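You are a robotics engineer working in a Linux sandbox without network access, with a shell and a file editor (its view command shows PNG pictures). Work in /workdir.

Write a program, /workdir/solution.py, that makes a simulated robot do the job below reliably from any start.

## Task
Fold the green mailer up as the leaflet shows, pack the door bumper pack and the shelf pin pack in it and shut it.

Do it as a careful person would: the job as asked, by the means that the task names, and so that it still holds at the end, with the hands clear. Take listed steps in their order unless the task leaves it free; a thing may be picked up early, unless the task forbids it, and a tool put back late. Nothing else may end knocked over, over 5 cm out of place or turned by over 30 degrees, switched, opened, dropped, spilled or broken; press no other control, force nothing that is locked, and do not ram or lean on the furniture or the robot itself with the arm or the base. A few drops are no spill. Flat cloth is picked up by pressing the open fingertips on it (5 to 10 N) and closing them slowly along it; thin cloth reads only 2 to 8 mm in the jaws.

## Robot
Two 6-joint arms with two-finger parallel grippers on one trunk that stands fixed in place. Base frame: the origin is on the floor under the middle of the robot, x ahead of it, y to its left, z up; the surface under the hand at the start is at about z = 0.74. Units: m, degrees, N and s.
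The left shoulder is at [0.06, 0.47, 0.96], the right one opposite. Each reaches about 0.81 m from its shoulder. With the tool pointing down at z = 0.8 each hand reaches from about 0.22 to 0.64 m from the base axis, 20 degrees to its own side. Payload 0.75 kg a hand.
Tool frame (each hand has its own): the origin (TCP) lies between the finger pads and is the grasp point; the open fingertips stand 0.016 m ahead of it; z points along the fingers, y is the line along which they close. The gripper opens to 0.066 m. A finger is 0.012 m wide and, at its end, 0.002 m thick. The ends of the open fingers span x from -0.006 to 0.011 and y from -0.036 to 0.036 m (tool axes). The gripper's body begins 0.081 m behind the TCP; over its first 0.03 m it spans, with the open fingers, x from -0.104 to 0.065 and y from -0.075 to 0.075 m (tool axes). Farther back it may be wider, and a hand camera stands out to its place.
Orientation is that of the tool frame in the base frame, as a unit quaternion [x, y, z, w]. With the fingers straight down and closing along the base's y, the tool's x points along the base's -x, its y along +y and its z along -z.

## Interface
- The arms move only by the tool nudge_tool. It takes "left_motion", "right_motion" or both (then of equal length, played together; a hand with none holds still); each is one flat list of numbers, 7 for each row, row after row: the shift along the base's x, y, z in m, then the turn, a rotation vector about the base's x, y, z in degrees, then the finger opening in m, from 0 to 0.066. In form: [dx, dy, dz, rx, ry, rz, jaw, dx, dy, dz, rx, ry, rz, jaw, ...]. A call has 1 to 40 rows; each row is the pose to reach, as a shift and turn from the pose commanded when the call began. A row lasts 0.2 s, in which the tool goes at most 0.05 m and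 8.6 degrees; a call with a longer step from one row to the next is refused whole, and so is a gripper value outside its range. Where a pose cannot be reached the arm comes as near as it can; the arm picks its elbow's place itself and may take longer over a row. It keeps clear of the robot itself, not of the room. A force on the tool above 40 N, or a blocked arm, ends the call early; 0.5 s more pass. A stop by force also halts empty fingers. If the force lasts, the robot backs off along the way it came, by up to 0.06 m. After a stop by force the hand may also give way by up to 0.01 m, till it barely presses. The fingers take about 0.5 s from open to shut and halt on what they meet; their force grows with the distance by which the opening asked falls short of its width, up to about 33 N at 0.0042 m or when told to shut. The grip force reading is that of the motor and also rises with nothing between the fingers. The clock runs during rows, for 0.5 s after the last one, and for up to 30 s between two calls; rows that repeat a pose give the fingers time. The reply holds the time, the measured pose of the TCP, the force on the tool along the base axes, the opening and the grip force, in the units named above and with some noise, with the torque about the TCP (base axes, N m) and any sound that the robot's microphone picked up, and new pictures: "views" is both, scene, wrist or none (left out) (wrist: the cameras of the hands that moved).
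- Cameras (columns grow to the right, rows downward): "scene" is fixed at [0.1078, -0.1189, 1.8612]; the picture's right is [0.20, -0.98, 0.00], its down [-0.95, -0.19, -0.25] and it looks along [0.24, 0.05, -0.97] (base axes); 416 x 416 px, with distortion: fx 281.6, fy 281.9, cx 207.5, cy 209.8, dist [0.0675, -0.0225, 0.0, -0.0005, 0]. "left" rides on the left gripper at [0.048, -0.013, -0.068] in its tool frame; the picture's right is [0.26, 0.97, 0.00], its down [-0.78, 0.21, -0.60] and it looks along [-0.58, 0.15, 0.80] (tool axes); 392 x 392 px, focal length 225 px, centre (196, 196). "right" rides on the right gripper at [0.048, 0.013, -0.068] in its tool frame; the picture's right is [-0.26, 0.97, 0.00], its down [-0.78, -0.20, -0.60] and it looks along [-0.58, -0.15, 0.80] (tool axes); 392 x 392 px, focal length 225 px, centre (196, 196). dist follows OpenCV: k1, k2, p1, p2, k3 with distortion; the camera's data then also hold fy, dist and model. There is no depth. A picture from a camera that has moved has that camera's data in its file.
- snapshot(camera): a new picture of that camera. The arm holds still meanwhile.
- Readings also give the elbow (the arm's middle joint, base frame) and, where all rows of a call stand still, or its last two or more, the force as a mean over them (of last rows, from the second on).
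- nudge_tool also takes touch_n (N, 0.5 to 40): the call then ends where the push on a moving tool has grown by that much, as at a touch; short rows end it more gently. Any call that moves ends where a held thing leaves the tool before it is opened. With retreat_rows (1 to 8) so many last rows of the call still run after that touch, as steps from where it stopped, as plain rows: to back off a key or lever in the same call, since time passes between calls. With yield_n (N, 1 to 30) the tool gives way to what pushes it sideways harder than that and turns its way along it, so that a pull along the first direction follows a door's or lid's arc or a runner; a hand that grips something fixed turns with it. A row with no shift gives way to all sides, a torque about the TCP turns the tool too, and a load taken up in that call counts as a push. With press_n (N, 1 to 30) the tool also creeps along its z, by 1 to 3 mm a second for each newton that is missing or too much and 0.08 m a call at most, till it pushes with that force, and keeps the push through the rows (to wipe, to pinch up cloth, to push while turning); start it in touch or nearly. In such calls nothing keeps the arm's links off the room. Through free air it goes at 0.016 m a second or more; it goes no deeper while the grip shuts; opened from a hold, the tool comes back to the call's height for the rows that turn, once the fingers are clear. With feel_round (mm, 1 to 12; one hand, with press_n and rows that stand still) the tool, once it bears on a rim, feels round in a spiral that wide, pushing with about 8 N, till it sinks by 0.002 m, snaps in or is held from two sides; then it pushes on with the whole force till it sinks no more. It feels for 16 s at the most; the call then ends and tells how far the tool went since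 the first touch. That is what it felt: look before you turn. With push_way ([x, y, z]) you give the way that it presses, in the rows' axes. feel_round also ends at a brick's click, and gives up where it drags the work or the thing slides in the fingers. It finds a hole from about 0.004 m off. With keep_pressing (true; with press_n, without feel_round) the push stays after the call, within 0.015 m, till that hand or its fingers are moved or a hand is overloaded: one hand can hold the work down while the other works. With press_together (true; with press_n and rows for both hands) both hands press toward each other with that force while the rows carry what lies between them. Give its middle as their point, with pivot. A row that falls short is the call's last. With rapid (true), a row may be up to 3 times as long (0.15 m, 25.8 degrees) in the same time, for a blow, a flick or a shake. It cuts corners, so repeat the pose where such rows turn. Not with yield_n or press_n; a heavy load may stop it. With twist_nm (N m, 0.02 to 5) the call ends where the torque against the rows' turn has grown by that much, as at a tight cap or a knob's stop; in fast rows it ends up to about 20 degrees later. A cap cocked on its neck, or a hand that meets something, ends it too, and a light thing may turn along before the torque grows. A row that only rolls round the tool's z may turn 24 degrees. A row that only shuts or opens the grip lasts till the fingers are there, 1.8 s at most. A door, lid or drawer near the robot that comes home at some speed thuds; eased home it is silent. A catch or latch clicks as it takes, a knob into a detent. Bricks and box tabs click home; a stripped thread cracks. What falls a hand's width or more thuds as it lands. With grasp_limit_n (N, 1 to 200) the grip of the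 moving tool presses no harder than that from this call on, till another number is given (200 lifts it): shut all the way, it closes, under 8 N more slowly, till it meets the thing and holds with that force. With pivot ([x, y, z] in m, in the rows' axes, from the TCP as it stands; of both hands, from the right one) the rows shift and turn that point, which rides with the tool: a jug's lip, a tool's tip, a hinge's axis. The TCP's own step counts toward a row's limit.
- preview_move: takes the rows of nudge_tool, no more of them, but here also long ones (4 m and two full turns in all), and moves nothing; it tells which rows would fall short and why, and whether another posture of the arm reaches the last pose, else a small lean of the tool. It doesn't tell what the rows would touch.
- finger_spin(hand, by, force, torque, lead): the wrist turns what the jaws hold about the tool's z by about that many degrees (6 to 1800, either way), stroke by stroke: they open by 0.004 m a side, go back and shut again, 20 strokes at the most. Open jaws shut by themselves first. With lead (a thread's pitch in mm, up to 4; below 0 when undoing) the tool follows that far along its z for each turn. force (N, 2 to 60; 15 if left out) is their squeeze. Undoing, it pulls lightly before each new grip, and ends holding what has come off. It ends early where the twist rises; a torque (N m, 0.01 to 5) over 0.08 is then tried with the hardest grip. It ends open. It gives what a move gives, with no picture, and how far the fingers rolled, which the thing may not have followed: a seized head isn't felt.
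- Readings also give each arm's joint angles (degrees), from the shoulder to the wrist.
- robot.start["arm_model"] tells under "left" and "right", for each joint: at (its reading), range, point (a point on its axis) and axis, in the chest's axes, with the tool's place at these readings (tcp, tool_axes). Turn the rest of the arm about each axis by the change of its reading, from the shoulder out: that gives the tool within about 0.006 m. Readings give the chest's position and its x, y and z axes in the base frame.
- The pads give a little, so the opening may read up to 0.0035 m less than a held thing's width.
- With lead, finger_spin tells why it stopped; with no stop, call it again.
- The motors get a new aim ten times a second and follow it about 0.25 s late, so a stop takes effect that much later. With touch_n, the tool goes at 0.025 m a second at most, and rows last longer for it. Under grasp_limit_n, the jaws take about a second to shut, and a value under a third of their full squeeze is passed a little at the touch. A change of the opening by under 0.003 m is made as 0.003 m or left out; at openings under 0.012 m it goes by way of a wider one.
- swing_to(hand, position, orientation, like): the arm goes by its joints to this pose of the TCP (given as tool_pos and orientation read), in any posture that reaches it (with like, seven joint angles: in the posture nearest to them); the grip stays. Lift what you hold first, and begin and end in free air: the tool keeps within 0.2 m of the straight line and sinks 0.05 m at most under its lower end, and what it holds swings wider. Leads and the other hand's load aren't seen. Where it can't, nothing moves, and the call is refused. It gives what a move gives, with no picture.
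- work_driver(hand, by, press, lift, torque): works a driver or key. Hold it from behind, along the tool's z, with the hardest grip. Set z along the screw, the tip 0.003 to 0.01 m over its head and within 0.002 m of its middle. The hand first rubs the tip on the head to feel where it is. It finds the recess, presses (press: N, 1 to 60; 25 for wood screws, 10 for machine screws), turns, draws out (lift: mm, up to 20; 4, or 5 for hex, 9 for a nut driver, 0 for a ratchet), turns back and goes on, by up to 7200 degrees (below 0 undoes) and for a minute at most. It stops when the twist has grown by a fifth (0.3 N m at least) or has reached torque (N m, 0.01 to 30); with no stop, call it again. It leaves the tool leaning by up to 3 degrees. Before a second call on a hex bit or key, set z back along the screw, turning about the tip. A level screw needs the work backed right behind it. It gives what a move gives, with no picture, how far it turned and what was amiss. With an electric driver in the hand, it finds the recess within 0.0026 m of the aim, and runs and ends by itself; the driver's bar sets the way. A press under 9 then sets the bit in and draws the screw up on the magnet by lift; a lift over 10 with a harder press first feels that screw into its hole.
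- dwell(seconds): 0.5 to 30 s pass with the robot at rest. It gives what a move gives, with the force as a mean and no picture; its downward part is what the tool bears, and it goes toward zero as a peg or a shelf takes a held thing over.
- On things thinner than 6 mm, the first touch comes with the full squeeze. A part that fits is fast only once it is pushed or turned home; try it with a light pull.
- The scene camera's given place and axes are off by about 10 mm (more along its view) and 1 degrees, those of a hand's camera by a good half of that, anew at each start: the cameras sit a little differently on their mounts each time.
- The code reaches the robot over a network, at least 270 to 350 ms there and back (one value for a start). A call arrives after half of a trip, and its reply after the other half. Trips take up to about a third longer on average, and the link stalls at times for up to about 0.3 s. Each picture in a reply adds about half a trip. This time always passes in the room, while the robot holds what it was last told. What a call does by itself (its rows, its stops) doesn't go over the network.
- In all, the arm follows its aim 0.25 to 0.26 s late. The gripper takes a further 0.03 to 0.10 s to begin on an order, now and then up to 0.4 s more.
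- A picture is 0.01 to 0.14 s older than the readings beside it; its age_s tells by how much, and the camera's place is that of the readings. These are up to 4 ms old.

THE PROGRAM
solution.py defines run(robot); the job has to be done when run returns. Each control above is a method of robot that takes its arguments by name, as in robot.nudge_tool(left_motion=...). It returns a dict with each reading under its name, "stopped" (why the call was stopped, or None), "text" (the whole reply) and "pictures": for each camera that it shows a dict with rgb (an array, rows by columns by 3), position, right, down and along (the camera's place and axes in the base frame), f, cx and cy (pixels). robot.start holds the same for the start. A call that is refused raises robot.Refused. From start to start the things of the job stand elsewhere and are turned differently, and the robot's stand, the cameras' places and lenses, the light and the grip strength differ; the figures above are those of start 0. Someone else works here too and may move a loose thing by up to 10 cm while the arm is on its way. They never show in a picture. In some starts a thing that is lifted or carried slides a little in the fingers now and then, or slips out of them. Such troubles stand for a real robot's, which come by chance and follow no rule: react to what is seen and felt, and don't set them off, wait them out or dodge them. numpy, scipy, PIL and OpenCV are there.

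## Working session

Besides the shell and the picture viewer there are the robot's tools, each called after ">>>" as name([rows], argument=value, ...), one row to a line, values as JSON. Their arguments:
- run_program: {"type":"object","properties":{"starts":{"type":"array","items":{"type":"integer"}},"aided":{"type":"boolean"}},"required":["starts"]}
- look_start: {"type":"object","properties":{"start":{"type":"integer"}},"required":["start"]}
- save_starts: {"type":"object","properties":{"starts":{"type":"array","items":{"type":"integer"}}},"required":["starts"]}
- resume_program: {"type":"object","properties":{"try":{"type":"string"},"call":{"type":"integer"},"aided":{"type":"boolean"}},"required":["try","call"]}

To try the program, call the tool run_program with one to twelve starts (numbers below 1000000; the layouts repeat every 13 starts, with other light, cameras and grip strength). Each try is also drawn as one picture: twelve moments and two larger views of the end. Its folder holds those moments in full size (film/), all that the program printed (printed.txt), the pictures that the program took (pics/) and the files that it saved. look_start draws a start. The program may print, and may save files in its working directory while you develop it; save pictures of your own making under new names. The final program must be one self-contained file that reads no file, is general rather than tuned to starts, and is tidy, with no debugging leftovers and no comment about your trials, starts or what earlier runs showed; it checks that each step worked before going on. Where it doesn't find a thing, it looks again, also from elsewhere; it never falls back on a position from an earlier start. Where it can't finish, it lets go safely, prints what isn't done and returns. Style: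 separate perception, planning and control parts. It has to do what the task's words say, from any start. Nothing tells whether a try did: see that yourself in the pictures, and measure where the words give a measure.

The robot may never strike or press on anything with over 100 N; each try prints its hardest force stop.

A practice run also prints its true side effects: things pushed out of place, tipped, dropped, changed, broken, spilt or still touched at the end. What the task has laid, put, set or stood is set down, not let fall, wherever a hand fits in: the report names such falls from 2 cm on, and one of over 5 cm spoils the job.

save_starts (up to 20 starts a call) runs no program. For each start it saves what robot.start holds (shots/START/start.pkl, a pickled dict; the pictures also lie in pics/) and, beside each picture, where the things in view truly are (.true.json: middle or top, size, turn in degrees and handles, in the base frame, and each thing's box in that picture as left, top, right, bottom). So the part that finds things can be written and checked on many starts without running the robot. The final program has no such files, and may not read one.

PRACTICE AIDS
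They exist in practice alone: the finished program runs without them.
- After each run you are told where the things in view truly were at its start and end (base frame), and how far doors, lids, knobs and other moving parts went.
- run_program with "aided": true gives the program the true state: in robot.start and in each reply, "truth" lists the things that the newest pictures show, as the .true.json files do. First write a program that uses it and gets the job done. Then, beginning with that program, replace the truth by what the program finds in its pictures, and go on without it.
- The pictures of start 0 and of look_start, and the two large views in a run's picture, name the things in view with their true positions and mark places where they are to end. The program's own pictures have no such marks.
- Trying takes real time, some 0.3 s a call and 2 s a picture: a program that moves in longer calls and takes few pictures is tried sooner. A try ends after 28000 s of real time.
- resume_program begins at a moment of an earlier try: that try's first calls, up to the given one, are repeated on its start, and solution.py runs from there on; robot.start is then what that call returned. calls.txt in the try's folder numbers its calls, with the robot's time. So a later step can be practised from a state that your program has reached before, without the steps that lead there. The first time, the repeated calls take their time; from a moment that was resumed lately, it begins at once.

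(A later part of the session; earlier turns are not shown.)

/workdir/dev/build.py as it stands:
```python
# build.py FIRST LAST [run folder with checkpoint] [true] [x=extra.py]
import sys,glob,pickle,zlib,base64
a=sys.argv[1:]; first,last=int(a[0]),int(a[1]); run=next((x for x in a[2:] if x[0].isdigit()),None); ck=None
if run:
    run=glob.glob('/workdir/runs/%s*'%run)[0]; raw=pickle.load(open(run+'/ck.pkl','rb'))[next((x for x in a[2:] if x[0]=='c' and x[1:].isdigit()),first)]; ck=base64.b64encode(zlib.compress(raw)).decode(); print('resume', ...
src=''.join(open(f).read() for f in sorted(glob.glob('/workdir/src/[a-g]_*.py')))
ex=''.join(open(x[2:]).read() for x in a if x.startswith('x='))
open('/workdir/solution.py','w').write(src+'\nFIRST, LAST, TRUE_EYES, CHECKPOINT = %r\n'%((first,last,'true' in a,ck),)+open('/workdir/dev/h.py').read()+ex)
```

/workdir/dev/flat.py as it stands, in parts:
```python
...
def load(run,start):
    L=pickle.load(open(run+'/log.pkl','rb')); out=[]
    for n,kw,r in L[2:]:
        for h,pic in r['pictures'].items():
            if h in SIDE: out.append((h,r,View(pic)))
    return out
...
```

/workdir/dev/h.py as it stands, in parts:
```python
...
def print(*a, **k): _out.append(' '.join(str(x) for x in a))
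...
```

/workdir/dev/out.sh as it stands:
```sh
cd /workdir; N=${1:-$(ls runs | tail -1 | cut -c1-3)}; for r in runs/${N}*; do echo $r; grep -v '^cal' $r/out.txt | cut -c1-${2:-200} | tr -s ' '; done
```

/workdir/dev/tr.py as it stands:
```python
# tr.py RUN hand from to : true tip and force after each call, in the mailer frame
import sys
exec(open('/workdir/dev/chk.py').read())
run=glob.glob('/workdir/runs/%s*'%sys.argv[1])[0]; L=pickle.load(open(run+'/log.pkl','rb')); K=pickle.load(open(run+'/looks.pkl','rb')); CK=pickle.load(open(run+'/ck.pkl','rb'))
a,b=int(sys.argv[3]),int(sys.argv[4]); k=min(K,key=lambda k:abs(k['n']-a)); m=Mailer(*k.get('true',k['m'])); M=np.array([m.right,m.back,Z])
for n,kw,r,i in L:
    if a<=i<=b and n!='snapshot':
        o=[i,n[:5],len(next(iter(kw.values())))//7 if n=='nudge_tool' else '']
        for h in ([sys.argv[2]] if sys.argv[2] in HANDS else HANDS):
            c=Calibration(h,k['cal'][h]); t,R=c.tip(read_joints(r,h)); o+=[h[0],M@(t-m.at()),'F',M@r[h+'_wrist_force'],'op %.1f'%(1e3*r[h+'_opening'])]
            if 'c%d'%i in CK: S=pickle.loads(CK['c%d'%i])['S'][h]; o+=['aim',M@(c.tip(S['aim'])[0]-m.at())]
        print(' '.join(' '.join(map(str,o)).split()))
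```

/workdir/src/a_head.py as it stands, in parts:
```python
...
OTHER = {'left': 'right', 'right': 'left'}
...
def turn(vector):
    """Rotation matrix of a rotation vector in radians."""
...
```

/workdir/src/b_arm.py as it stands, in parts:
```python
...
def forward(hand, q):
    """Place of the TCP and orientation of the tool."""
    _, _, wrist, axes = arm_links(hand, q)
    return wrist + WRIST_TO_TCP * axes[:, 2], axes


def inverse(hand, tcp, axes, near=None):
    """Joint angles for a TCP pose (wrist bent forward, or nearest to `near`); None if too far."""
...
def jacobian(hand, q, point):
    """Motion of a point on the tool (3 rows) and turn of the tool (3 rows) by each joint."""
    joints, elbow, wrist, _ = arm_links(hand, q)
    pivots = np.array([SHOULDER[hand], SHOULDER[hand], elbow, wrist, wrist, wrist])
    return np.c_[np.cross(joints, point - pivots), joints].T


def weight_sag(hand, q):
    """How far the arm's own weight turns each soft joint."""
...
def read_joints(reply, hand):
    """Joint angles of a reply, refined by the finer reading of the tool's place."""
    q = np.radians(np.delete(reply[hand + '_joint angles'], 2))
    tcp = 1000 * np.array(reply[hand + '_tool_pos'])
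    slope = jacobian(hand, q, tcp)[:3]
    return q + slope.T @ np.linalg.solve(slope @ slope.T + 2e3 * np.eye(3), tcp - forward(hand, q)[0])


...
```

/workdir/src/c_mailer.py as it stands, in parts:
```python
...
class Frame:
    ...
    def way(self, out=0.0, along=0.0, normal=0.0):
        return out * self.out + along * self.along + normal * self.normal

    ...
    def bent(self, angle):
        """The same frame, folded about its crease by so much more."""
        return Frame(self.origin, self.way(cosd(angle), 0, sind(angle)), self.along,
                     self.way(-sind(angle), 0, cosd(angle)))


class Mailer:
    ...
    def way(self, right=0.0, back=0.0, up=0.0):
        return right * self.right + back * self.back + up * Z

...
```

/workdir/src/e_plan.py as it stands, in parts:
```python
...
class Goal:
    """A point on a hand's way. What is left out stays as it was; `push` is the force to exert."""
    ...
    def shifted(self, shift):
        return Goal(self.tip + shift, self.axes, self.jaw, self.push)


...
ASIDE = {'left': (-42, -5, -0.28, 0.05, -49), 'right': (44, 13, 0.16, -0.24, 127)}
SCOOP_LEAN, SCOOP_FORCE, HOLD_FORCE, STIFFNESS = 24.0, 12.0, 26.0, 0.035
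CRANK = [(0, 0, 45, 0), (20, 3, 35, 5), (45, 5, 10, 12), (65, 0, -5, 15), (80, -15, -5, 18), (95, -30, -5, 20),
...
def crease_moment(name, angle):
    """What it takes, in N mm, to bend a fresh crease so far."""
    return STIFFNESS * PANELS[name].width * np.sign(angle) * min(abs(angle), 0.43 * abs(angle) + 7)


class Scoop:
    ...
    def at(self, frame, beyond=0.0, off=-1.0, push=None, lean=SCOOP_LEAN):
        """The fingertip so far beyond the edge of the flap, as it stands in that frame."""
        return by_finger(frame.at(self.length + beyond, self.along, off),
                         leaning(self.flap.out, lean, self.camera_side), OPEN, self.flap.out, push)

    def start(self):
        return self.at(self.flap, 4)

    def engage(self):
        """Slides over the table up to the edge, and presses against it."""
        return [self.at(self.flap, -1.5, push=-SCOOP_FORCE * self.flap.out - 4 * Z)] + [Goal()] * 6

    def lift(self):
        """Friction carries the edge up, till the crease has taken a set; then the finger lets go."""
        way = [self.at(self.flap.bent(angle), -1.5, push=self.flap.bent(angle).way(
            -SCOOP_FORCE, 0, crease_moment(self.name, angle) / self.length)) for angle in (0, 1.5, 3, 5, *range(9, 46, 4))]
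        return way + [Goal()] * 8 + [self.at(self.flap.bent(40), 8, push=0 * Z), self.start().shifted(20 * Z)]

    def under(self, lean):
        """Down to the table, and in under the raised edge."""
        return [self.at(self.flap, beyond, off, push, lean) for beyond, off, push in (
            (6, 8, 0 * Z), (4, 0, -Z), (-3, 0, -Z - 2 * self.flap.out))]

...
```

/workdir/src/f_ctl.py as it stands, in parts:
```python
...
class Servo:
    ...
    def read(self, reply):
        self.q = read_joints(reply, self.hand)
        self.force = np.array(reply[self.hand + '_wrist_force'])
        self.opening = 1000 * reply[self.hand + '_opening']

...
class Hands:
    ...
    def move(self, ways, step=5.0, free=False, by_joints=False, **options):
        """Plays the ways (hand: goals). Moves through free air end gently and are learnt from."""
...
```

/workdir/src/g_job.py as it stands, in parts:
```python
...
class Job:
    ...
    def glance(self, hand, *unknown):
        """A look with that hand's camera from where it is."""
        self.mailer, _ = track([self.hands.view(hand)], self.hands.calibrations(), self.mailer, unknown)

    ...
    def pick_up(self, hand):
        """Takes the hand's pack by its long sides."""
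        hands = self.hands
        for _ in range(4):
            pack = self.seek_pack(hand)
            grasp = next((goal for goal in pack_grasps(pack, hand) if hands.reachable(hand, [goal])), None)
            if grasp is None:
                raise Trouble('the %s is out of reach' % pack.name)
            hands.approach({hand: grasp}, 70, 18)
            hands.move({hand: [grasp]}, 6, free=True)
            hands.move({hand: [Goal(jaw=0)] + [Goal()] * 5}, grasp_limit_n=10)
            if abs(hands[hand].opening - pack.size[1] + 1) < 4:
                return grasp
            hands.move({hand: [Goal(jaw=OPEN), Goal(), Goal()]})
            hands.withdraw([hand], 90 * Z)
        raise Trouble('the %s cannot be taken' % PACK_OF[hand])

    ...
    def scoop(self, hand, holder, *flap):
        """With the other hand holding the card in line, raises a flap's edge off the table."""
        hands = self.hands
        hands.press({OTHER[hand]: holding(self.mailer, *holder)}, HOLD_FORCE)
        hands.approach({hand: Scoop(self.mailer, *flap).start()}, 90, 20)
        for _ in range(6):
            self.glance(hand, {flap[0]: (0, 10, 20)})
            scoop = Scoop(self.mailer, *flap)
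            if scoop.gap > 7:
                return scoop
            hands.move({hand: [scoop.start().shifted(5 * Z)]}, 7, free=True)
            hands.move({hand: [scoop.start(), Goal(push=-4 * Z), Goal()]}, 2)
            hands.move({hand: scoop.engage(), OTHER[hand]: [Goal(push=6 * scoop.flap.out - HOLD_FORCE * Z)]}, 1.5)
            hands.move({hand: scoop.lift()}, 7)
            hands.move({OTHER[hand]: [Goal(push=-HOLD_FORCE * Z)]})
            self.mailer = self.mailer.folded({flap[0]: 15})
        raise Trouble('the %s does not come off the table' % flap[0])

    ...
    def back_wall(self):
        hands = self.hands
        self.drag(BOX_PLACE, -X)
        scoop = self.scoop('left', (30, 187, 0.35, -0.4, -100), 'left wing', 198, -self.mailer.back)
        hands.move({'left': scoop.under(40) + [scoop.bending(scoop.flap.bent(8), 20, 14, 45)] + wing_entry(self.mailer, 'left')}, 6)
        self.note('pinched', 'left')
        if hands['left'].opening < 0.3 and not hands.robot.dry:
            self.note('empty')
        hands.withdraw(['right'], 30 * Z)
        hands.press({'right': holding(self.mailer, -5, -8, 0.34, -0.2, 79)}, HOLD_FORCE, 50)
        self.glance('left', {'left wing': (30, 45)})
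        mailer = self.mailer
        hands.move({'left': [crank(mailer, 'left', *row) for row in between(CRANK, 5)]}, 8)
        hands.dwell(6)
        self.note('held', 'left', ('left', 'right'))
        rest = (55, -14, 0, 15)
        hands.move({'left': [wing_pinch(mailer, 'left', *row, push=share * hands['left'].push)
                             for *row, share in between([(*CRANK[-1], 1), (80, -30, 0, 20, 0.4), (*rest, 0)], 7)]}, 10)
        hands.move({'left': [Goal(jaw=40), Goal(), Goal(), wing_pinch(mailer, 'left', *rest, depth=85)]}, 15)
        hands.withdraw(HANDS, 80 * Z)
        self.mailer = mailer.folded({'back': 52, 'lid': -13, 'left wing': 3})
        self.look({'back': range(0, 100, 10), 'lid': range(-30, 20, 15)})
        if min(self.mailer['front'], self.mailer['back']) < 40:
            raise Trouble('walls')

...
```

```bash
cd /workdir; sh dev/out.sh
```

```text
runs/031_start4
== step 3 fold the front wall call 73 t 193
(24, 12, 4) 0.1(4.2,0.6 F1,1) 0.0(-0.5,0.4 F10,6) 0.7(-0.6,0.7 F6,-3) 5.1(-0.6,0.6 F7,-4)
(16, 12, 4) 0.0(3.4,0.4 F1,3) 0.0(-0.5,0.4 F10,4) 1.2(-0.3,0.3 F10,-2) 4.1(-0.4,0.1 F7,-4)
(8, 12, 4) 0.0(3.1,0.0 F0,6) 0.0(-0.4,-0.0 F10,6) 1.5(-0.4,0.0 F10,-3) 3.2(-0.6,-0.1 F6,-3)
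(0, 12, 4) 0.0(3.4,2.2 F-0,6) 0.0(-32.4,2.8 F-1,3) 0.0(-33.9,6.7 F-1,-2) 0.0(-33.7,9.5 F0,-3)
(16, 7, 2) 0.0(2.7,2.0 F-2,-0) 0.0(-0.5,0.3 F7,0) 0.3(-0.4,0.3 F4,-3) 5.1(0.0,0.7 F4,-4)
(8, 7, 2) 0.0(3.6,0.0 F0,5) 0.1(-0.5,0.0 F8,1) 1.4(-0.2,0.2 F3,-3) 7.3(-0.3,-1.0 F4,-4)
(8, 17, 4) 0.0(4.2,0.1 F2,2) 0.0(-0.9,-0.1 F13,3) 3.9(-0.9,0.2 F12,-3) 5.0(-1.0,0.2 F11,-3)
(24, 7, 2) 0.0(3.4,0.7 F-1,2) 0.1(-0.1,0.7 F7,0) 0.7(0.1,0.7 F4,-4) 5.2(0.2,0.9 F4,-4)
180 SEEN @413 87 -79.8 | err 0.4 0.7 -0.1 
(24, 12, 4) 0.1(4.0,-0.2 F-1,3) 0.1(-0.8,-0.4 F10,1) 3.8(-1.0,-0.7 F11,-4) 11.6(-0.7,-0.7 F9,-3)
(16, 12, 4) 0.0(4.4,-0.5 F1,2) 0.0(0.0,-0.8 F10,6) 4.1(-0.0,-1.1 F10,-4) 11.6(0.3,-0.8 F10,-2)
(8, 12, 4) 0.0(2.8,-0.8 F-0,3) 0.0(-0.6,-0.7 F11,1) 3.9(-0.5,-1.1 F11,-4) 10.1(-0.2,-1.3 F10,-2)
(0, 12, 4) 0.1(2.4,1.3 F-0,5) 0.7(-0.3,1.0 F12,7) 0.6(-17.7,8.2 F-0,-2) 0.6(-19.7,14.3 F0,-2)
(16, 7, 2) 0.6(5.1,-0.8 F1,0) 0.4(-0.7,-1.1 F9,4) 4.9(-0.7,-1.5 F5,-3) 10.6(-0.9,-1.5 F7,-3)
(8, 7, 2) 0.0(3.6,-0.1 F0,1) 0.0(-0.2,-0.9 F8,1) 4.1(-0.1,-1.2 F6,-3) 9.3(-0.4,-1.2 F8,-2)
(8, 17, 4) 0.0(4.2,-0.5 F1,2) 0.0(-0.3,-1.1 F14,10) 4.3(-0.5,-1.0 F13,-3) 10.6(-0.4,-1.1 F15,-2)
(24, 7, 2) 0.1(3.9,-0.3 F1,4) 0.0(-1.0,-0.1 F5,-1) 4.3(-1.0,-0.3 F7,-2) 10.4(-0.9,-0.6 F7,-3)
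287 SEEN @413 85 -80.1 | err 0.4 0.5 -0.0 
== end call 287 t 560
```

```bash
cd /workdir
python3 - <<'E'
p='src/e_plan.py'; s=open(p).read()
a=s.index("    def start(self):"); b=s.index("    def under(")
s=s[:a]+'''    def start(self):
        return self.at(self.flap, 4, lean=CATCH_LEAN)

    def engage(self):
        """Slides over the table up to the edge, and presses against it."""
        return [self.at(self.flap, -1, push=-SCOOP_FORCE * self.flap.out - 3 * Z, lean=CATCH_LEAN)] + [Goal()] * 6

    def lift(self, angle):
        """Friction carries the edge up to that angle."""
        frame = self.flap.bent(angle)
        return self.at(frame, -1, push=frame.way(-SCOOP_FORCE, 0, crease_moment(self.name, angle) / self.length),
                       lean=np.interp(angle, [5, 30], [CATCH_LEAN, SCOOP_LEAN]))

    def release(self):
        return [self.at(self.flap.bent(40), 8, push=0 * Z), self.start().shifted(20 * Z)]

'''+s[b:]
s=s.replace("SCOOP_LEAN, SCOOP_FORCE, HOLD_FORCE, STIFFNESS = 24.0, 12.0,","CATCH_LEAN, SCOOP_LEAN, SCOOP_FORCE, HOLD_FORCE, STIFFNESS = 10.0, 24.0, 10.0,")
open(p,'w').write(s)
p='src/g_job.py'; s=open(p).read()
s=s.replace("            hands.move({hand: scoop.lift()}, 7)\n","""            for angles in ((0, 1.5, 3, 5), (7, 9, 11, 13), (16, 19, 22, 25), (28, 31, 34, 37, 40, 43)):
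                hands.move({hand: [scoop.lift(angle) for angle in angles]}, 7)
                self.note('lift', hand)
            hands.move({hand: [Goal()] * 6 + scoop.release()}, 7)
""")
s=s.replace("hands.move({hand: [scoop.start(), Goal(push=-4 * Z), Goal()]}, 2)","hands.move({hand: [scoop.start(), Goal(push=-3 * Z), Goal()]}, 2)")
s=s.replace("        for _ in range(6):\n            self.glance(hand, {flap","        for _ in range(4):\n            self.glance(hand, {flap")
s=s.replace("""        if hands['left'].opening < 0.3 and not hands.robot.dry:
            self.note('empty')
""","")
open(p,'w').write(s)
E
python3 dev/build.py 3 6 022; python3 dev/dry.py 4 | tail -3
```

```text
resume 022_start4 call 73
   99 outer_walls hands.move({hand: scoop.under(36) + way}, 9) :: r.tip/ri -1
== end call 207 t 403
dry 103 calls 403 s
```

>>> resume_program(try="022_start4", call=73, aided=true)

```text
start 4: the program ran to its end; ended at 300 s after 63 calls; force stops 0; side effects: spares is still touched; picture: runs/032_start4/film.png
truly, at the start (base frame, m): green mailer middle [0.334, 0.038, 0.741], turned -94.0 degrees; door bumper pack middle [0.454, -0.21, 0.749], turned 110.0 degrees; green mailer inside top [0.338, 0.038, 0.743], turned -94.0 degrees; shelf pin pack middle [0.48, 0.357, 0.749], turned -172.0 degrees; green mailer right outer wall middle [0.323, -0.097, 0.741], turned to 0.0 degrees (shut 90.0, open 0.0); green mailer right wall top middle [0.321, -0.131, 0.741], turned to 0.0 degrees (shut 90.0, open 0.0); green mailer right back ear middle [0.418, -0.098, 0.741], turned to 0.0 degrees (shut 90.0, open 0.0); green mailer right inner wall middle [0.318, -0.166, 0.741], turned to 0.0 degrees (shut 90.0, open 0.0); green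 mailer right front ear middle [0.23, -0.083, 0.741], turned to -0.0 degrees (shut 90.0, open 0.0); green mailer back wall middle [0.429, 0.031, 0.741], turned to -0.0 degrees (shut 90.0, open 0.0); green mailer front wall middle [0.239, 0.045, 0.741], turned to 0.0 degrees (shut 90.0, open 0.0); green mailer left wall top middle [0.347, 0.207, 0.741], turned to 0.0 degrees (shut 90.0, open 0.0); green mailer right lid wing middle [0.515, -0.092, 0.741], turned to 0.0 degrees (shut 90.0, open 0.0); green mailer left inner wall middle [0.349, 0.241, 0.741], turned to 0.0 degrees (shut 90.0, open 0.0); green mailer left outer wall middle [0.344, 0.173, 0.741], turned to 0.0 degrees (shut 90.0, open 0.0); green mailer lid middle [0.523, 0.023, 0.741], turned to -0.0 degrees (shut 90.0, open 0.0)
truly, at the end (base frame, m): green mailer middle [0.409, 0.091, 0.741], turned -79.0 degrees; door bumper pack middle [0.358, -0.371, 0.749], turned 1.0 degrees; green mailer inside top [0.413, 0.092, 0.743], turned -79.0 degrees; shelf pin pack middle [0.332, 0.455, 0.749], turned -179.0 degrees; green mailer front wall middle [0.316, 0.073, 0.746], turned to 9.1 degrees (shut 90.0, open 0.0); green mailer back wall middle [0.503, 0.109, 0.741], turned to 0.0 degrees (shut 90.0, open 0.0); green mailer right front ear middle [0.341, -0.053, 0.746], turned to 0.0 degrees (shut 90.0, open 0.0); green mailer left outer wall middle [0.384, 0.223, 0.741], turned to 0.0 degrees (shut 90.0, open 0.0); green mailer left back ear middle [0.477, 0.235, 0.742], turned to 0.1 degrees (shut 90.0, open 0.0); green mailer right outer wall middle [0.434, -0.042, 0.741], turned to -0.0 degrees (shut 90.0, open 0.0); green mailer right back ear middle [0.525, -0.018, 0.742], turned to 0.0 degrees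 (shut 90.0, open 0.0); green mailer left wall top middle [0.377, 0.258, 0.742], turned to 0.1 degrees (shut 90.0, open 0.0); green mailer left front ear middle [0.293, 0.2, 0.746], turned to 0.0 degrees (shut 90.0, open 0.0); green mailer lid middle [0.595, 0.126, 0.741], turned to -0.0 degrees (shut 90.0, open 0.0); green mailer right wall top middle [0.44, -0.076, 0.742], turned to 0.1 degrees (shut 90.0, open 0.0); green mailer left inner wall middle [0.371, 0.291, 0.742], turned to 0.0 degrees (shut 90.0, open 0.0)
truly, parts that move: green mailer right outer wall turns from 90 (shut) to 0 (open) degrees: 0 at the start, 0 to 0 on the way, -0 at the end; green mailer right wall top turns from 90 (shut) to 0 (open) degrees: 0 at the start, 0 to 0.1 on the way, 0.1 at the end; green mailer right back ear turns from 90 (shut) to 0 (open) degrees: 0 at the start, 0 to 0.1 on the way, 0 at the end; green mailer right inner wall turns from 90 (shut) to 0 (open) degrees: 0 at the start, 0 to 0 on the way, -0 at the end; green mailer right front ear turns from 90 (shut) to 0 (open) degrees: -0 at the start, -0 to -0 on the way, 0 at the end; green mailer back wall turns from 90 (shut) to 0 (open) degrees: -0 at the start, -0 to -0 on the way, 0 at the end; green mailer front wall turns from 90 (shut) to 0 (open) degrees: 0 at the start, 0 to 26.2 on the way, 9.1 at the end; green mailer left wall top turns from 90 (shut) to 0 (open) degrees: 0 at the start, 0 to 0.1 on the way, 0.1 at the end
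ile "solution.py", line 1065, in front_wall
    scoop = self.scoop('right', (-6, 20, -0.58, 0.24, 0), 'front', 30, self.mailer.right)
  File "solution.py", line 1061, in scoop
    raise Trouble('the %s does not come off the table' % flap[0])
<run_path>.Trouble: the front does not come off the table
```

```bash
cd /workdir; sh dev/out.sh
```

```text
runs/032_start4
== step 3 fold the front wall call 73 t 193
81 SEEN @413 86 -80.2 | err -0.0 -0.2 -0.4 
86 lift @413 86 -79.9 | miss [ 0.6 -0.5 -2.5] F [-0.4 -8.7 -4. ] op 66.0
88 lift @413 86 -79.9 front=6 | miss [ 0.8 -1.2 -5.6] F [-7.5 -2.9 -3.4] op 66.0
90 lift @413 86 -79.9 | miss [18.4 24.2 -0.2] F [-5.4 3.2 -1.7] op 65.8
92 lift @413 86 -79.9 | miss [15.6 20.2 -2.1] F [ 1.3 -0.5 -2. ] op 65.8
95 SEEN @413 86 -80.2 | err 0.0 -0.1 -0.3 
100 lift @413 86 -79.9 front=3 | miss [ 1.5 -0.5 -0.8] F [ 4.9 -10.9 -2.5] op 66.0
102 lift @413 86 -79.9 front=6 | miss [ 1.8 -1.3 -6.2] F [-6.6 -3.6 -3.5] op 66.0
104 lift @413 86 -79.9 front=13 | miss [ 1.8 -3.9 -11.1] F [-7. -3.2 -3.4] op 66.0
106 lift @413 86 -79.9 | miss [18.1 21.3 -5. ] F [-0.5 0.1 -2.4] op 65.8
109 SEEN @413 86 -80.2 | err 0.2 -0.1 -0.3 
114 lift @413 86 -79.9 front=2 | miss [-0.4 -0.5 -2.6] F [-0.7 -6.9 -2.9] op 66.0
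116 lift @413 86 -79.9 front=7 | miss [-0.6 -1.1 -4.9] F [-7.4 -2.7 -4. ] op 66.0
118 lift @413 86 -79.9 front=14 | miss [-0.7 -3.9 -9.7] F [-5.8 -5.4 -4. ] op 66.0
120 lift @413 86 -79.9 | miss [16.2 19.2 -5.5] F [ 1.1 -0.4 -2.4] op 65.8
123 SEEN @413 86 -80.1 front=2 | err 0.2 -0.2 -0.3 
128 lift @413 86 -79.9 front=3 | miss [ 0. -0.4 -2.6] F [ 2. -8.3 -1.9] op 66.0
130 lift @413 86 -79.9 front=7 | miss [ 0.1 -1.3 -6.3] F [-6.3 -4.1 -3.8] op 66.0
132 lift @413 86 -79.9 front=15 | miss [ 0.3 -3.8 -10.1] F [-7.1 -4.9 -4.2] op 66.0
134 lift @413 86 -79.9 front=26 | miss [ -0.6 -10.1 -15.4] F [ 2. -9.8 -3.2] op 66.0
Traceback (most recent call last):
 File "solution.py", line 1247, in run
 step()
 ~~~~^^
 File "solution.py", line 1065, in front_wall
 scoop = self.scoop('right', (-6, 20, -0.58, 0.24, 0), 'front', 30, self.mailer.right)
 File "solution.py", line 1061, in scoop
 raise Trouble('the %s does not come off the table' % flap[0])
<run_path>.Trouble: the front does not come off the table
```

```bash
cd /workdir; cat > dev/jt.py <<'E'
import sys
exec(open('/workdir/dev/chk.py').read())
np.set_printoptions(precision=2)
run=glob.glob('/workdir/runs/%s*'%sys.argv[1])[0]; L=pickle.load(open(run+'/log.pkl','rb')); CK=pickle.load(open(run+'/ck.pkl','rb')); h=sys.argv[2]; q0=None
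for n,kw,r,i in L:
    k=next((c for c in ('c%d'%i,'c%d'%(i+1),'c%d'%(i+2)) if c in CK),None)
    if k and n in('nudge_tool','dwell') and int(sys.argv[3])<=i<=int(sys.argv[4]):
        s=pickle.loads(CK[k])['S'][h]; q=read_joints(r,h); tcp,ax=s['command']; qc=inverse(h,tcp+s['model'][12:15],ax@turn(s['model'][15:]),q)
        d=np.degrees(qc+weight_sag(h,q)*s['model'][6:12]-q); J=jacobian(h,q,forward(h,q)[0]); tau=-(np.array(r[h+'_wrist_force'])@J[:3]/1000+np.array(r[h+'_ft_torque'])@J[3:])
        ff=s['push']@jacobian(h,q,forward(h,q)[0]+16*forward(h,q)[1][:,2])[:3]/1000
        print(' '.join(' '.join(map(str,[i,'dq',np.degrees(q-(q if q0 is None else q0))[:5].round(1),'way',s['way'][:5].astype(int),'q-aim',np.degrees(q-s['aim'])[:5],'d',d[:5],'tau',tau[:5].round(1),'ff',ff[:5].round(1)])).split())); q0=q
print(np.degrees(s['model'][:6]),s['model'][6:15],np.degrees(q))
E
python3 dev/jt.py 032 right 124 134; python3 dev/jt.py 032 right 84 93;
```

```text
124 dq [0. 0. 0. 0. 0.] way [-1 1 1 -1 -1] q-aim [0. 0. 0. 0. 0.] d [-0.12 0.97 0.26 -0.27 -0.17] tau [ 0.4 0.4 0.1 0.1 -0.1] ff [0. 0. 0. 0. 0.]
125 dq [-0. 1. -0.9 -0.3 -0.1] way [0 0 0 0 0] q-aim [-0.02 0.13 -0.54 -0.12 0.22] d [ 0.02 0.26 0.71 0.17 -0.19] tau [0.1 1.3 1.2 0.1 0.5] ff [0. 1.7 0.9 0.1 0.1]
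126 dq [-0.3 0.6 -1.2 0.3 0.9] way [0 0 0 0 0] q-aim [ 0.06 0.09 -0.42 0.06 0.58] d [-2.75 0.03 0.23 -1.09 -1.01] tau [-3.1 1.2 -0.8 -1.1 -1.3] ff [-4.6 0.5 -1. -1.5 -1. ]
127 dq [-0. -0.1 -0.2 -0. 0.5] way [ 0 -1 -1 1 1] q-aim [ 0.05 0.56 -0.6 -0.01 0.48] d [-2.74 -1.58 -0.12 -0.88 -0.75] tau [-3.2 -2.3 -2.5 -1.1 -1.2] ff [-4.6 -1. -1.8 -1.6 -1.1]
129 dq [ 1.5 -2.5 4.2 -5. -3.5] way [ 1 -1 1 -1 -1] q-aim [ 0.13 0.78 -0.27 -0.08 -0.06] d [-2.7 -1.72 0.35 -1.16 -0.53] tau [-3.9 -1.8 -0.3 -1.4 0.5] ff [-4.6 -0.6 -1.6 -1.6 -0.9]
131 dq [ 2.1 -2.7 4.3 -7.8 -3. ] way [ 1 -1 1 -1 -1] q-aim [ 0.29 1.24 -0.49 0.18 0.36] d [-2.82 -1.94 0.68 -1.31 -0.83] tau [-4.6 -1.9 -0.3 -1.5 0.8] ff [-4.6 0.4 -1. -1.4 -0.6]
133 dq [ 0.5 -1.2 0.5 -2.6 0.2] way [-1 -1 -1 1 1] q-aim [ 0.79 1.34 0.27 0.36 -0.03] d [-3.39 -1.71 -0.67 -0.94 0.01] tau [-3.8 -3. -3.2 -1.6 -1.1] ff [-4.3 1.9 -0.1 -1.1 -0.5]
[0.13 0.8  0.38 0.19 0.19 0.15] [ 1.    0.95  1.04  1.11  0.85  0.99 -0.14 -0.16 -1.67] [ 69.48  48.7   67.71 -22.41  54.31 -20.9 ]
84 dq [0. 0. 0. 0. 0.] way [0 0 0 0 0] q-aim [ 0.05 -0.46 0.67 -0.12 -0.42] d [-2.73 0.57 -0.87 -0.91 -0.01] tau [-3.9 1. -0.4 -1.3 -0.9] ff [-4.6 0.5 -1. -1.5 -1. ]
85 dq [-0. -0. -0.2 0.1 0.4] way [ 0 -1 -1 1 1] q-aim [ 0.02 0.03 0.47 -0.09 -0.55] d [-2.71 -1.06 -1.2 -0.8 0.29] tau [-4.1 -3.1 -2.6 -1.5 -0.8] ff [-4.6 -1. -1.8 -1.6 -1.1]
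87 dq [ 1.4 -2.4 3.9 -4.8 -3.1] way [ 1 -1 1 -1 -1] q-aim [ 0.01 0.33 0.48 0.01 -0.71] d [-2.59 -1.27 -0.39 -1.26 0.13] tau [-3.8 -1.2 0.4 -1.3 0.8] ff [-4.6 -0.6 -1.6 -1.5 -0.9]
89 dq [-1. -3.6 4.7 -9. -3.6] way [ 1 -1 1 -1 -1] q-aim [-2.85 -0.16 0.58 -0.91 -0.93] d [ 0.33 -0.54 -0.38 -0.22 0.48] tau [-0.6 -0.1 1.4 -0. 1. ] ff [-4.4 0.4 -1.1 -1.3 -0.7]
91 dq [ 0.4 -1.1 -0.3 -2.7 0.5] way [-1 -1 -1 1 1] q-aim [-2.39 0.06 0.55 -0.81 -1. ] d [-0.22 -0.42 -0.95 0.24 1.01] tau [ 0.2 -1.3 -1. -0. -0.2] ff [-4.1 1.9 -0.2 -1.1 -0.5]
93 dq [-0.5 4.7 -7.1 16.4 7.4] way [-1 1 -1 1 1] q-aim [-0.03 -0.27 0.36 -0.23 -0.34] d [-0.09 1.08 -0.75 0.42 0.53] tau [ 0. -0.3 -1.5 -0.1 -1.1] ff [0. 0. 0. 0. 0.]
[0.13 0.8  0.39 0.19 0.19 0.15] [ 1.    0.95  1.04  1.11  0.85  0.99  0.15  0.54 -1.99] [ 65.87  52.16  60.81  -7.21  60.82 -32.4 ]
```

```bash
cd /workdir
python3 - <<'E'
p='src/e_plan.py'; s=open(p).read()
a=s.index("    def lift(self, angle):"); b=s.index("    def under(")
s=s[:a]+'''    def lift(self):
        """Friction carries the edge up, quickly lest it creep off, till the crease takes a set; the finger lets go."""
        way = [self.at(self.flap.bent(angle), -1, push=-SCOOP_FORCE * self.flap.out + Z * angle / 25, lean=CATCH_LEAN + angle / 4)
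               for angle in (0, 3, 10, 20, 31, 42, 45, 45, 45)]
        return way + [self.at(self.flap.bent(40), 8, push=0 * Z), self.start().shifted(20 * Z)]

'''+s[b:]
s=s.replace("= 10.0, 24.0, 10.0,","= 10.0, 24.0, 11.0,")
open(p,'w').write(s)
p='src/g_job.py'; s=open(p).read()
a=s.index("            for angles in ((0, 1.5"); b=s.index("            hands.move({OTHER[hand]: [Goal(push=-HOLD_FORCE * Z)]})")
s=s[:a]+"            hands.move({hand: scoop.lift()}, 14)\n"+s[b:]
s=s.replace("        for _ in range(4):\n            self.glance(hand, {flap","        for _ in range(7):\n            self.glance(hand, {flap")
open(p,'w').write(s)
E
python3 dev/build.py 3 6 022; python3 dev/dry.py 4 | tail -3
```

```text
resume 022_start4 call 73
   99 outer_walls hands.move({hand: scoop.under(36) + way}, 9) :: r.tip/ri -1
== end call 207 t 403
dry 103 calls 403 s
```

>>> resume_program(try="022_start4", call=73, aided=true)

```text
start 4: the program ran to its end; ended at 442 s after 92 calls; force stops 1, the hardest at 45 N; side effects: spares left front ear is still touched; picture: runs/033_start4/film.png
truly, at the start (base frame, m): green mailer middle [0.334, 0.038, 0.741], turned -94.0 degrees; door bumper pack middle [0.454, -0.21, 0.749], turned 110.0 degrees; green mailer inside top [0.338, 0.038, 0.743], turned -94.0 degrees; shelf pin pack middle [0.48, 0.357, 0.749], turned -172.0 degrees; green mailer right outer wall middle [0.323, -0.097, 0.741], turned to 0.0 degrees (shut 90.0, open 0.0); green mailer right wall top middle [0.321, -0.131, 0.741], turned to 0.0 degrees (shut 90.0, open 0.0); green mailer right back ear middle [0.418, -0.098, 0.741], turned to 0.0 degrees (shut 90.0, open 0.0); green mailer right inner wall middle [0.318, -0.166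, 0.741], turned to 0.0 degrees (shut 90.0, open 0.0); green mailer right front ear middle [0.23, -0.083, 0.741], turned to -0.0 degrees (shut 90.0, open 0.0); green mailer back wall middle [0.429, 0.031, 0.741], turned to -0.0 degrees (shut 90.0, open 0.0); green mailer front wall middle [0.239, 0.045, 0.741], turned to 0.0 degrees (shut 90.0, open 0.0); green mailer left wall top middle [0.347, 0.207, 0.741], turned to 0.0 degrees (shut 90.0, open 0.0); green mailer right lid wing middle [0.515, -0.092, 0.741], turned to 0.0 degrees (shut 90.0, open 0.0); green mailer left inner wall middle [0.349, 0.241, 0.741], turned to 0.0 degrees (shut 90.0, open 0.0); green mailer left outer wall middle [0.344, 0.173, 0.741], turned to 0.0 degrees (shut 90.0, open 0.0); green mailer lid middle [0.523, 0.023, 0.741], turned to -0.0 degrees (shut 90.0, open 0.0)
truly, at the end (base frame, m): green mailer middle [0.347, 0.036, 0.741], turned -91.0 degrees; door bumper pack middle [0.358, -0.371, 0.749], turned 1.0 degrees; green mailer inside top [0.351, 0.036, 0.743], turned -91.0 degrees; shelf pin pack middle [0.332, 0.455, 0.749], turned -179.0 degrees; green mailer left front ear middle [0.276, 0.166, 0.77], turned to 2.1 degrees (shut 90.0, open 0.0); green mailer back wall middle [0.43, 0.034, 0.767], turned to 53.4 degrees (shut 90.0, open 0.0); green mailer right outer wall middle [0.344, -0.099, 0.742], turned to 0.0 degrees (shut 90.0, open 0.0); green mailer front wall middle [0.271, 0.038, 0.77], turned to 67.9 degrees (shut 90.0, open 0.0); green mailer left wall top middle [0.351, 0.206, 0.742], turned to 0.1 degrees (shut 90.0, open 0.0); green mailer left outer wall middle [0.35, 0.171, 0.742], turned to 0.2 degrees (shut 90.0, open 0.0); green mailer right back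 ear middle [0.426, -0.094, 0.766], turned to 0.1 degrees (shut 90.0, open 0.0); green mailer left inner wall middle [0.352, 0.24, 0.742], turned to 0.0 degrees (shut 90.0, open 0.0); green mailer right wall top middle [0.343, -0.134, 0.742], turned to 0.1 degrees (shut 90.0, open 0.0); green mailer right inner wall middle [0.343, -0.168, 0.742], turned to -0.0 degrees (shut 90.0, open 0.0); green mailer lid middle [0.502, 0.033, 0.824], turned to -22.8 degrees (shut 90.0, open 0.0); green mailer right lid wing middle [0.501, -0.083, 0.825], turned to 0.1 degrees (shut 90.0, open 0.0)
truly, parts that move: green mailer right outer wall turns from 90 (shut) to 0 (open) degrees: 0 at the start, 0 to 0 on the way, 0 at the end; green mailer right wall top turns from 90 (shut) to 0 (open) degrees: 0 at the start, 0 to 0.1 on the way, 0.1 at the end; green mailer right back ear turns from 90 (shut) to 0 (open) degrees: 0 at the start, 0 to 0.1 on the way, 0.1 at the end; green mailer right inner wall turns from 90 (shut) to 0 (open) degrees: 0 at the start, 0 to 0 on the way, -0 at the end; green mailer right front ear turns from 90 (shut) to 0 (open) degrees: -0 at the start, -0 to -0 on the way, 0 at the end; green mailer back wall turns from 90 (shut) to 0 (open) degrees: -0 at the start, -0 to 113.6 on the way, 53.4 at the end; green mailer front wall turns from 90 (shut) to 0 (open) degrees: 0 at the start, 0 to 106.4 on the way, 67.9 at the end; green mailer left wall top turns from 90 (shut) to 0 (open) degrees: 0 at the start, 0 to 0.1 on the way, 0.1 at the end
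ay
    raise Trouble('the move was cut short: %s' % (self.reply['stopped'] or 'out of reach'))
<run_path>.Trouble: the move was cut short: stopped in row 11 (left hand): the force on the tool passed its limit at 45 N (the readings are from after the stop); the commanded pose is now the measured one
```

```bash
cd /workdir; sh dev/out.sh
```

```text
runs/033_start4
== step 3 fold the front wall call 73 t 193
81 SEEN @413 86 -80.2 | err 0.1 -0.0 -0.4 
87 SEEN @412 86 -80.1 front=6 | err -0.2 -0.1 -0.3 
93 SEEN @413 86 -80.1 front=22 | err 0.4 0.1 -0.2 
96 held @413 86 -79.9 front=106 | miss [-3.5 1.5 3.1] F [ 1.3 -5.7 1.9] op 66.0
101 SEEN @412 87 -79.9 front=62 | err -0.5 0.5 -0.1 
== step 4 fold the back wall call 101 t 266
111 SEEN @355 46 -85.6 front=62 | err 0.2 0.7 -0.0 
121 SEEN @341 38 -88.3 front=62 | err 0.3 0.6 0.0 
129 SEEN @342 40 -88.7 front=62 lw=-2 | err 0.8 2.3 -0.4 
135 SEEN @341 39 -88.6 front=62 lw=28 | err 0.4 1.8 -0.3 
137 pinched @341 37 -88.4 lw=45 | miss [-0.1 1.4 1.3] F [-1.5 -1.7 3.5] op 1.8
143 SEEN @343 38 -88.9 front=62 lw=43 | err 1.0 0.4 -0.6 
148 held @341 38 -88.2 front=61 back=114 lid=-44 | miss [-1.5 1.8 4.6] F [-0.4 2.7 10.8] op 1.8
155 SEEN @342 38 -88.3 front=61 back=55 lid=-23 lw=6 | err 0.2 0.6 -0.2 
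== step 5 fold the ears in call 155 t 411
164 SEEN @347 34 -93.3 front=48 back=55 lid=-23 lw=6 | err 5.1 -3.2 -5.2 front-13
 "solution.py", line 865, in move
 self._play({hand: [part[min(i, len(part) - 1)] for i in range(first, last)]
 ~~~~~~~~~~^^^^^^^^^^^^^^^^^^^^^^^^^^^^^^^^^^^^^^^^^^^^^^^^^^^^^^^^^^^^^^^^^
 for hand, part in rows.items()}, options if last == length else {})
 ^^^^^^^^^^^^^^^^^^^^^^^^^^^^^^^^^^^^^^^^^^^^^^^^^^^^^^^^^^^^^^^^^^^
 File "solution.py", line 922, in _play
 raise Trouble('the move was cut short: %s' % (self.reply['stopped'] or 'out of reach'))
<run_path>.Trouble: the move was cut short: stopped in row 11 (left hand): the force on the tool passed its limit at 45 N (the readings are from after the stop); the commanded pose is now the measured
```

```bash
cd /workdir; sh dev/out.sh 026 170 | grep -v SEEN | head -30; python3 dev/ev.py 033 9 10; python3 dev/tr.py 033 left 144 152 | cut -c1-130
```

```text
runs/026_start4
== step 4 fold the back wall call 117 t 283
120 (20, 3, 35, 5) @410 83 -81.0 back=20 lid=4 lw=34 | miss [0.6 1.5 0.7] F [ 3.8 8.5 -5.2] op 1.8
123 (45, 5, 10, 12) @410 83 -81.0 back=44 lid=6 lw=9 | miss [ 2.2 -0.3 3.5] F [1.8 0.1 1.6] op 1.8
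126 (65, 0, -5, 15) @410 83 -80.9 back=61 lid=6 lw=-6 | miss [ 2.7 -1.1 4. ] F [4.4 3.3 4.3] op 2.0
129 (80, -15, -5, 18) @410 83 -80.9 back=72 lid=-3 lw=-5 | miss [ 2.9 -0. 4.9] F [ 6.3 10.1 6.4] op 2.2
132 (95, -30, -5, 20) @410 83 -80.7 back=80 lid=-9 lw=-4 | miss [3. 3.9 7.7] F [ 7.7 10.5 10.3] op 2.4
135 (110, -42, 0, 22) @410 83 -80.7 back=92 lid=-15 | miss [ 3.4 5.3 11.3] F [ 6.5 9.2 14.6] op 2.6
138 (125, -54, 0, 24) @410 83 -80.8 back=101 lid=-24 | miss [ 3.8 12.2 16.6] F [ 6.8 10.3 17.4] op 2.2
141 (142, -66, 0, 25) @410 83 -80.6 back=101 lid=-16 | miss [ 4.2 21.8 29.2] F [ 8.2 12.1 26.6] op 2.4
144 held @410 83 -80.6 back=101 lid=-16 | miss [ 3.8 20.9 29.1] F [ 7.2 11.5 28. ] op 2.4
147 rest @410 83 -80.6 back=76 lid=-26 | miss [1.1 0.4 4.1] F [ 1.1 -1.5 2.3] op 2.0
== end call 152 t 333
155 1.3s err 0.2 0.6 -0.2 front=61(61~0.4) back=55(54~0.9) lid=-23(-22~1.0) lw=6(8~2.5)
164 0.3s err 5.1 -3.2 -5.2 front=48(61~0.4) back=55(54~4.0) lid=-23(-22~4.0) lw=6(8~4.0)
144 nudge 40 l [-115.4 80.1 134.9] F [ 4.6 10.3 14. ] op 2.6 aim [-113.7 71.3 126.5]
145 nudge 5 l [-115.4 68.1 130. ] F [ 1.7 4.4 12.9] op 2.0 aim [-113.8 61.4 121.9]
146 dwell l [-115.3 63.2 126.5] F [-0.4 2.7 10.8] op 1.8
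149 nudge 14 l [-115.6 155.2 98.7] F [-3.4 -4.8 2.9] op 2.0 aim [-112.9 155.9 99.7]
150 nudge 8 l [-176.8 157.1 99.9] F [ 0.8 5. -3.1] op 39.8 aim [-175.9 156.5 99.7]
151 nudge 13 l [-177.1 155.9 178.4] F [ 0.1 3.2 -2.9] op 39.8 aim [-177.1 155.9 178.4]
152 nudge 40 l [-152.2 -34.4 269.8] F [1.3 3. 0.4] op 66.0 aim [-152.8 -34.7 268.2]
```

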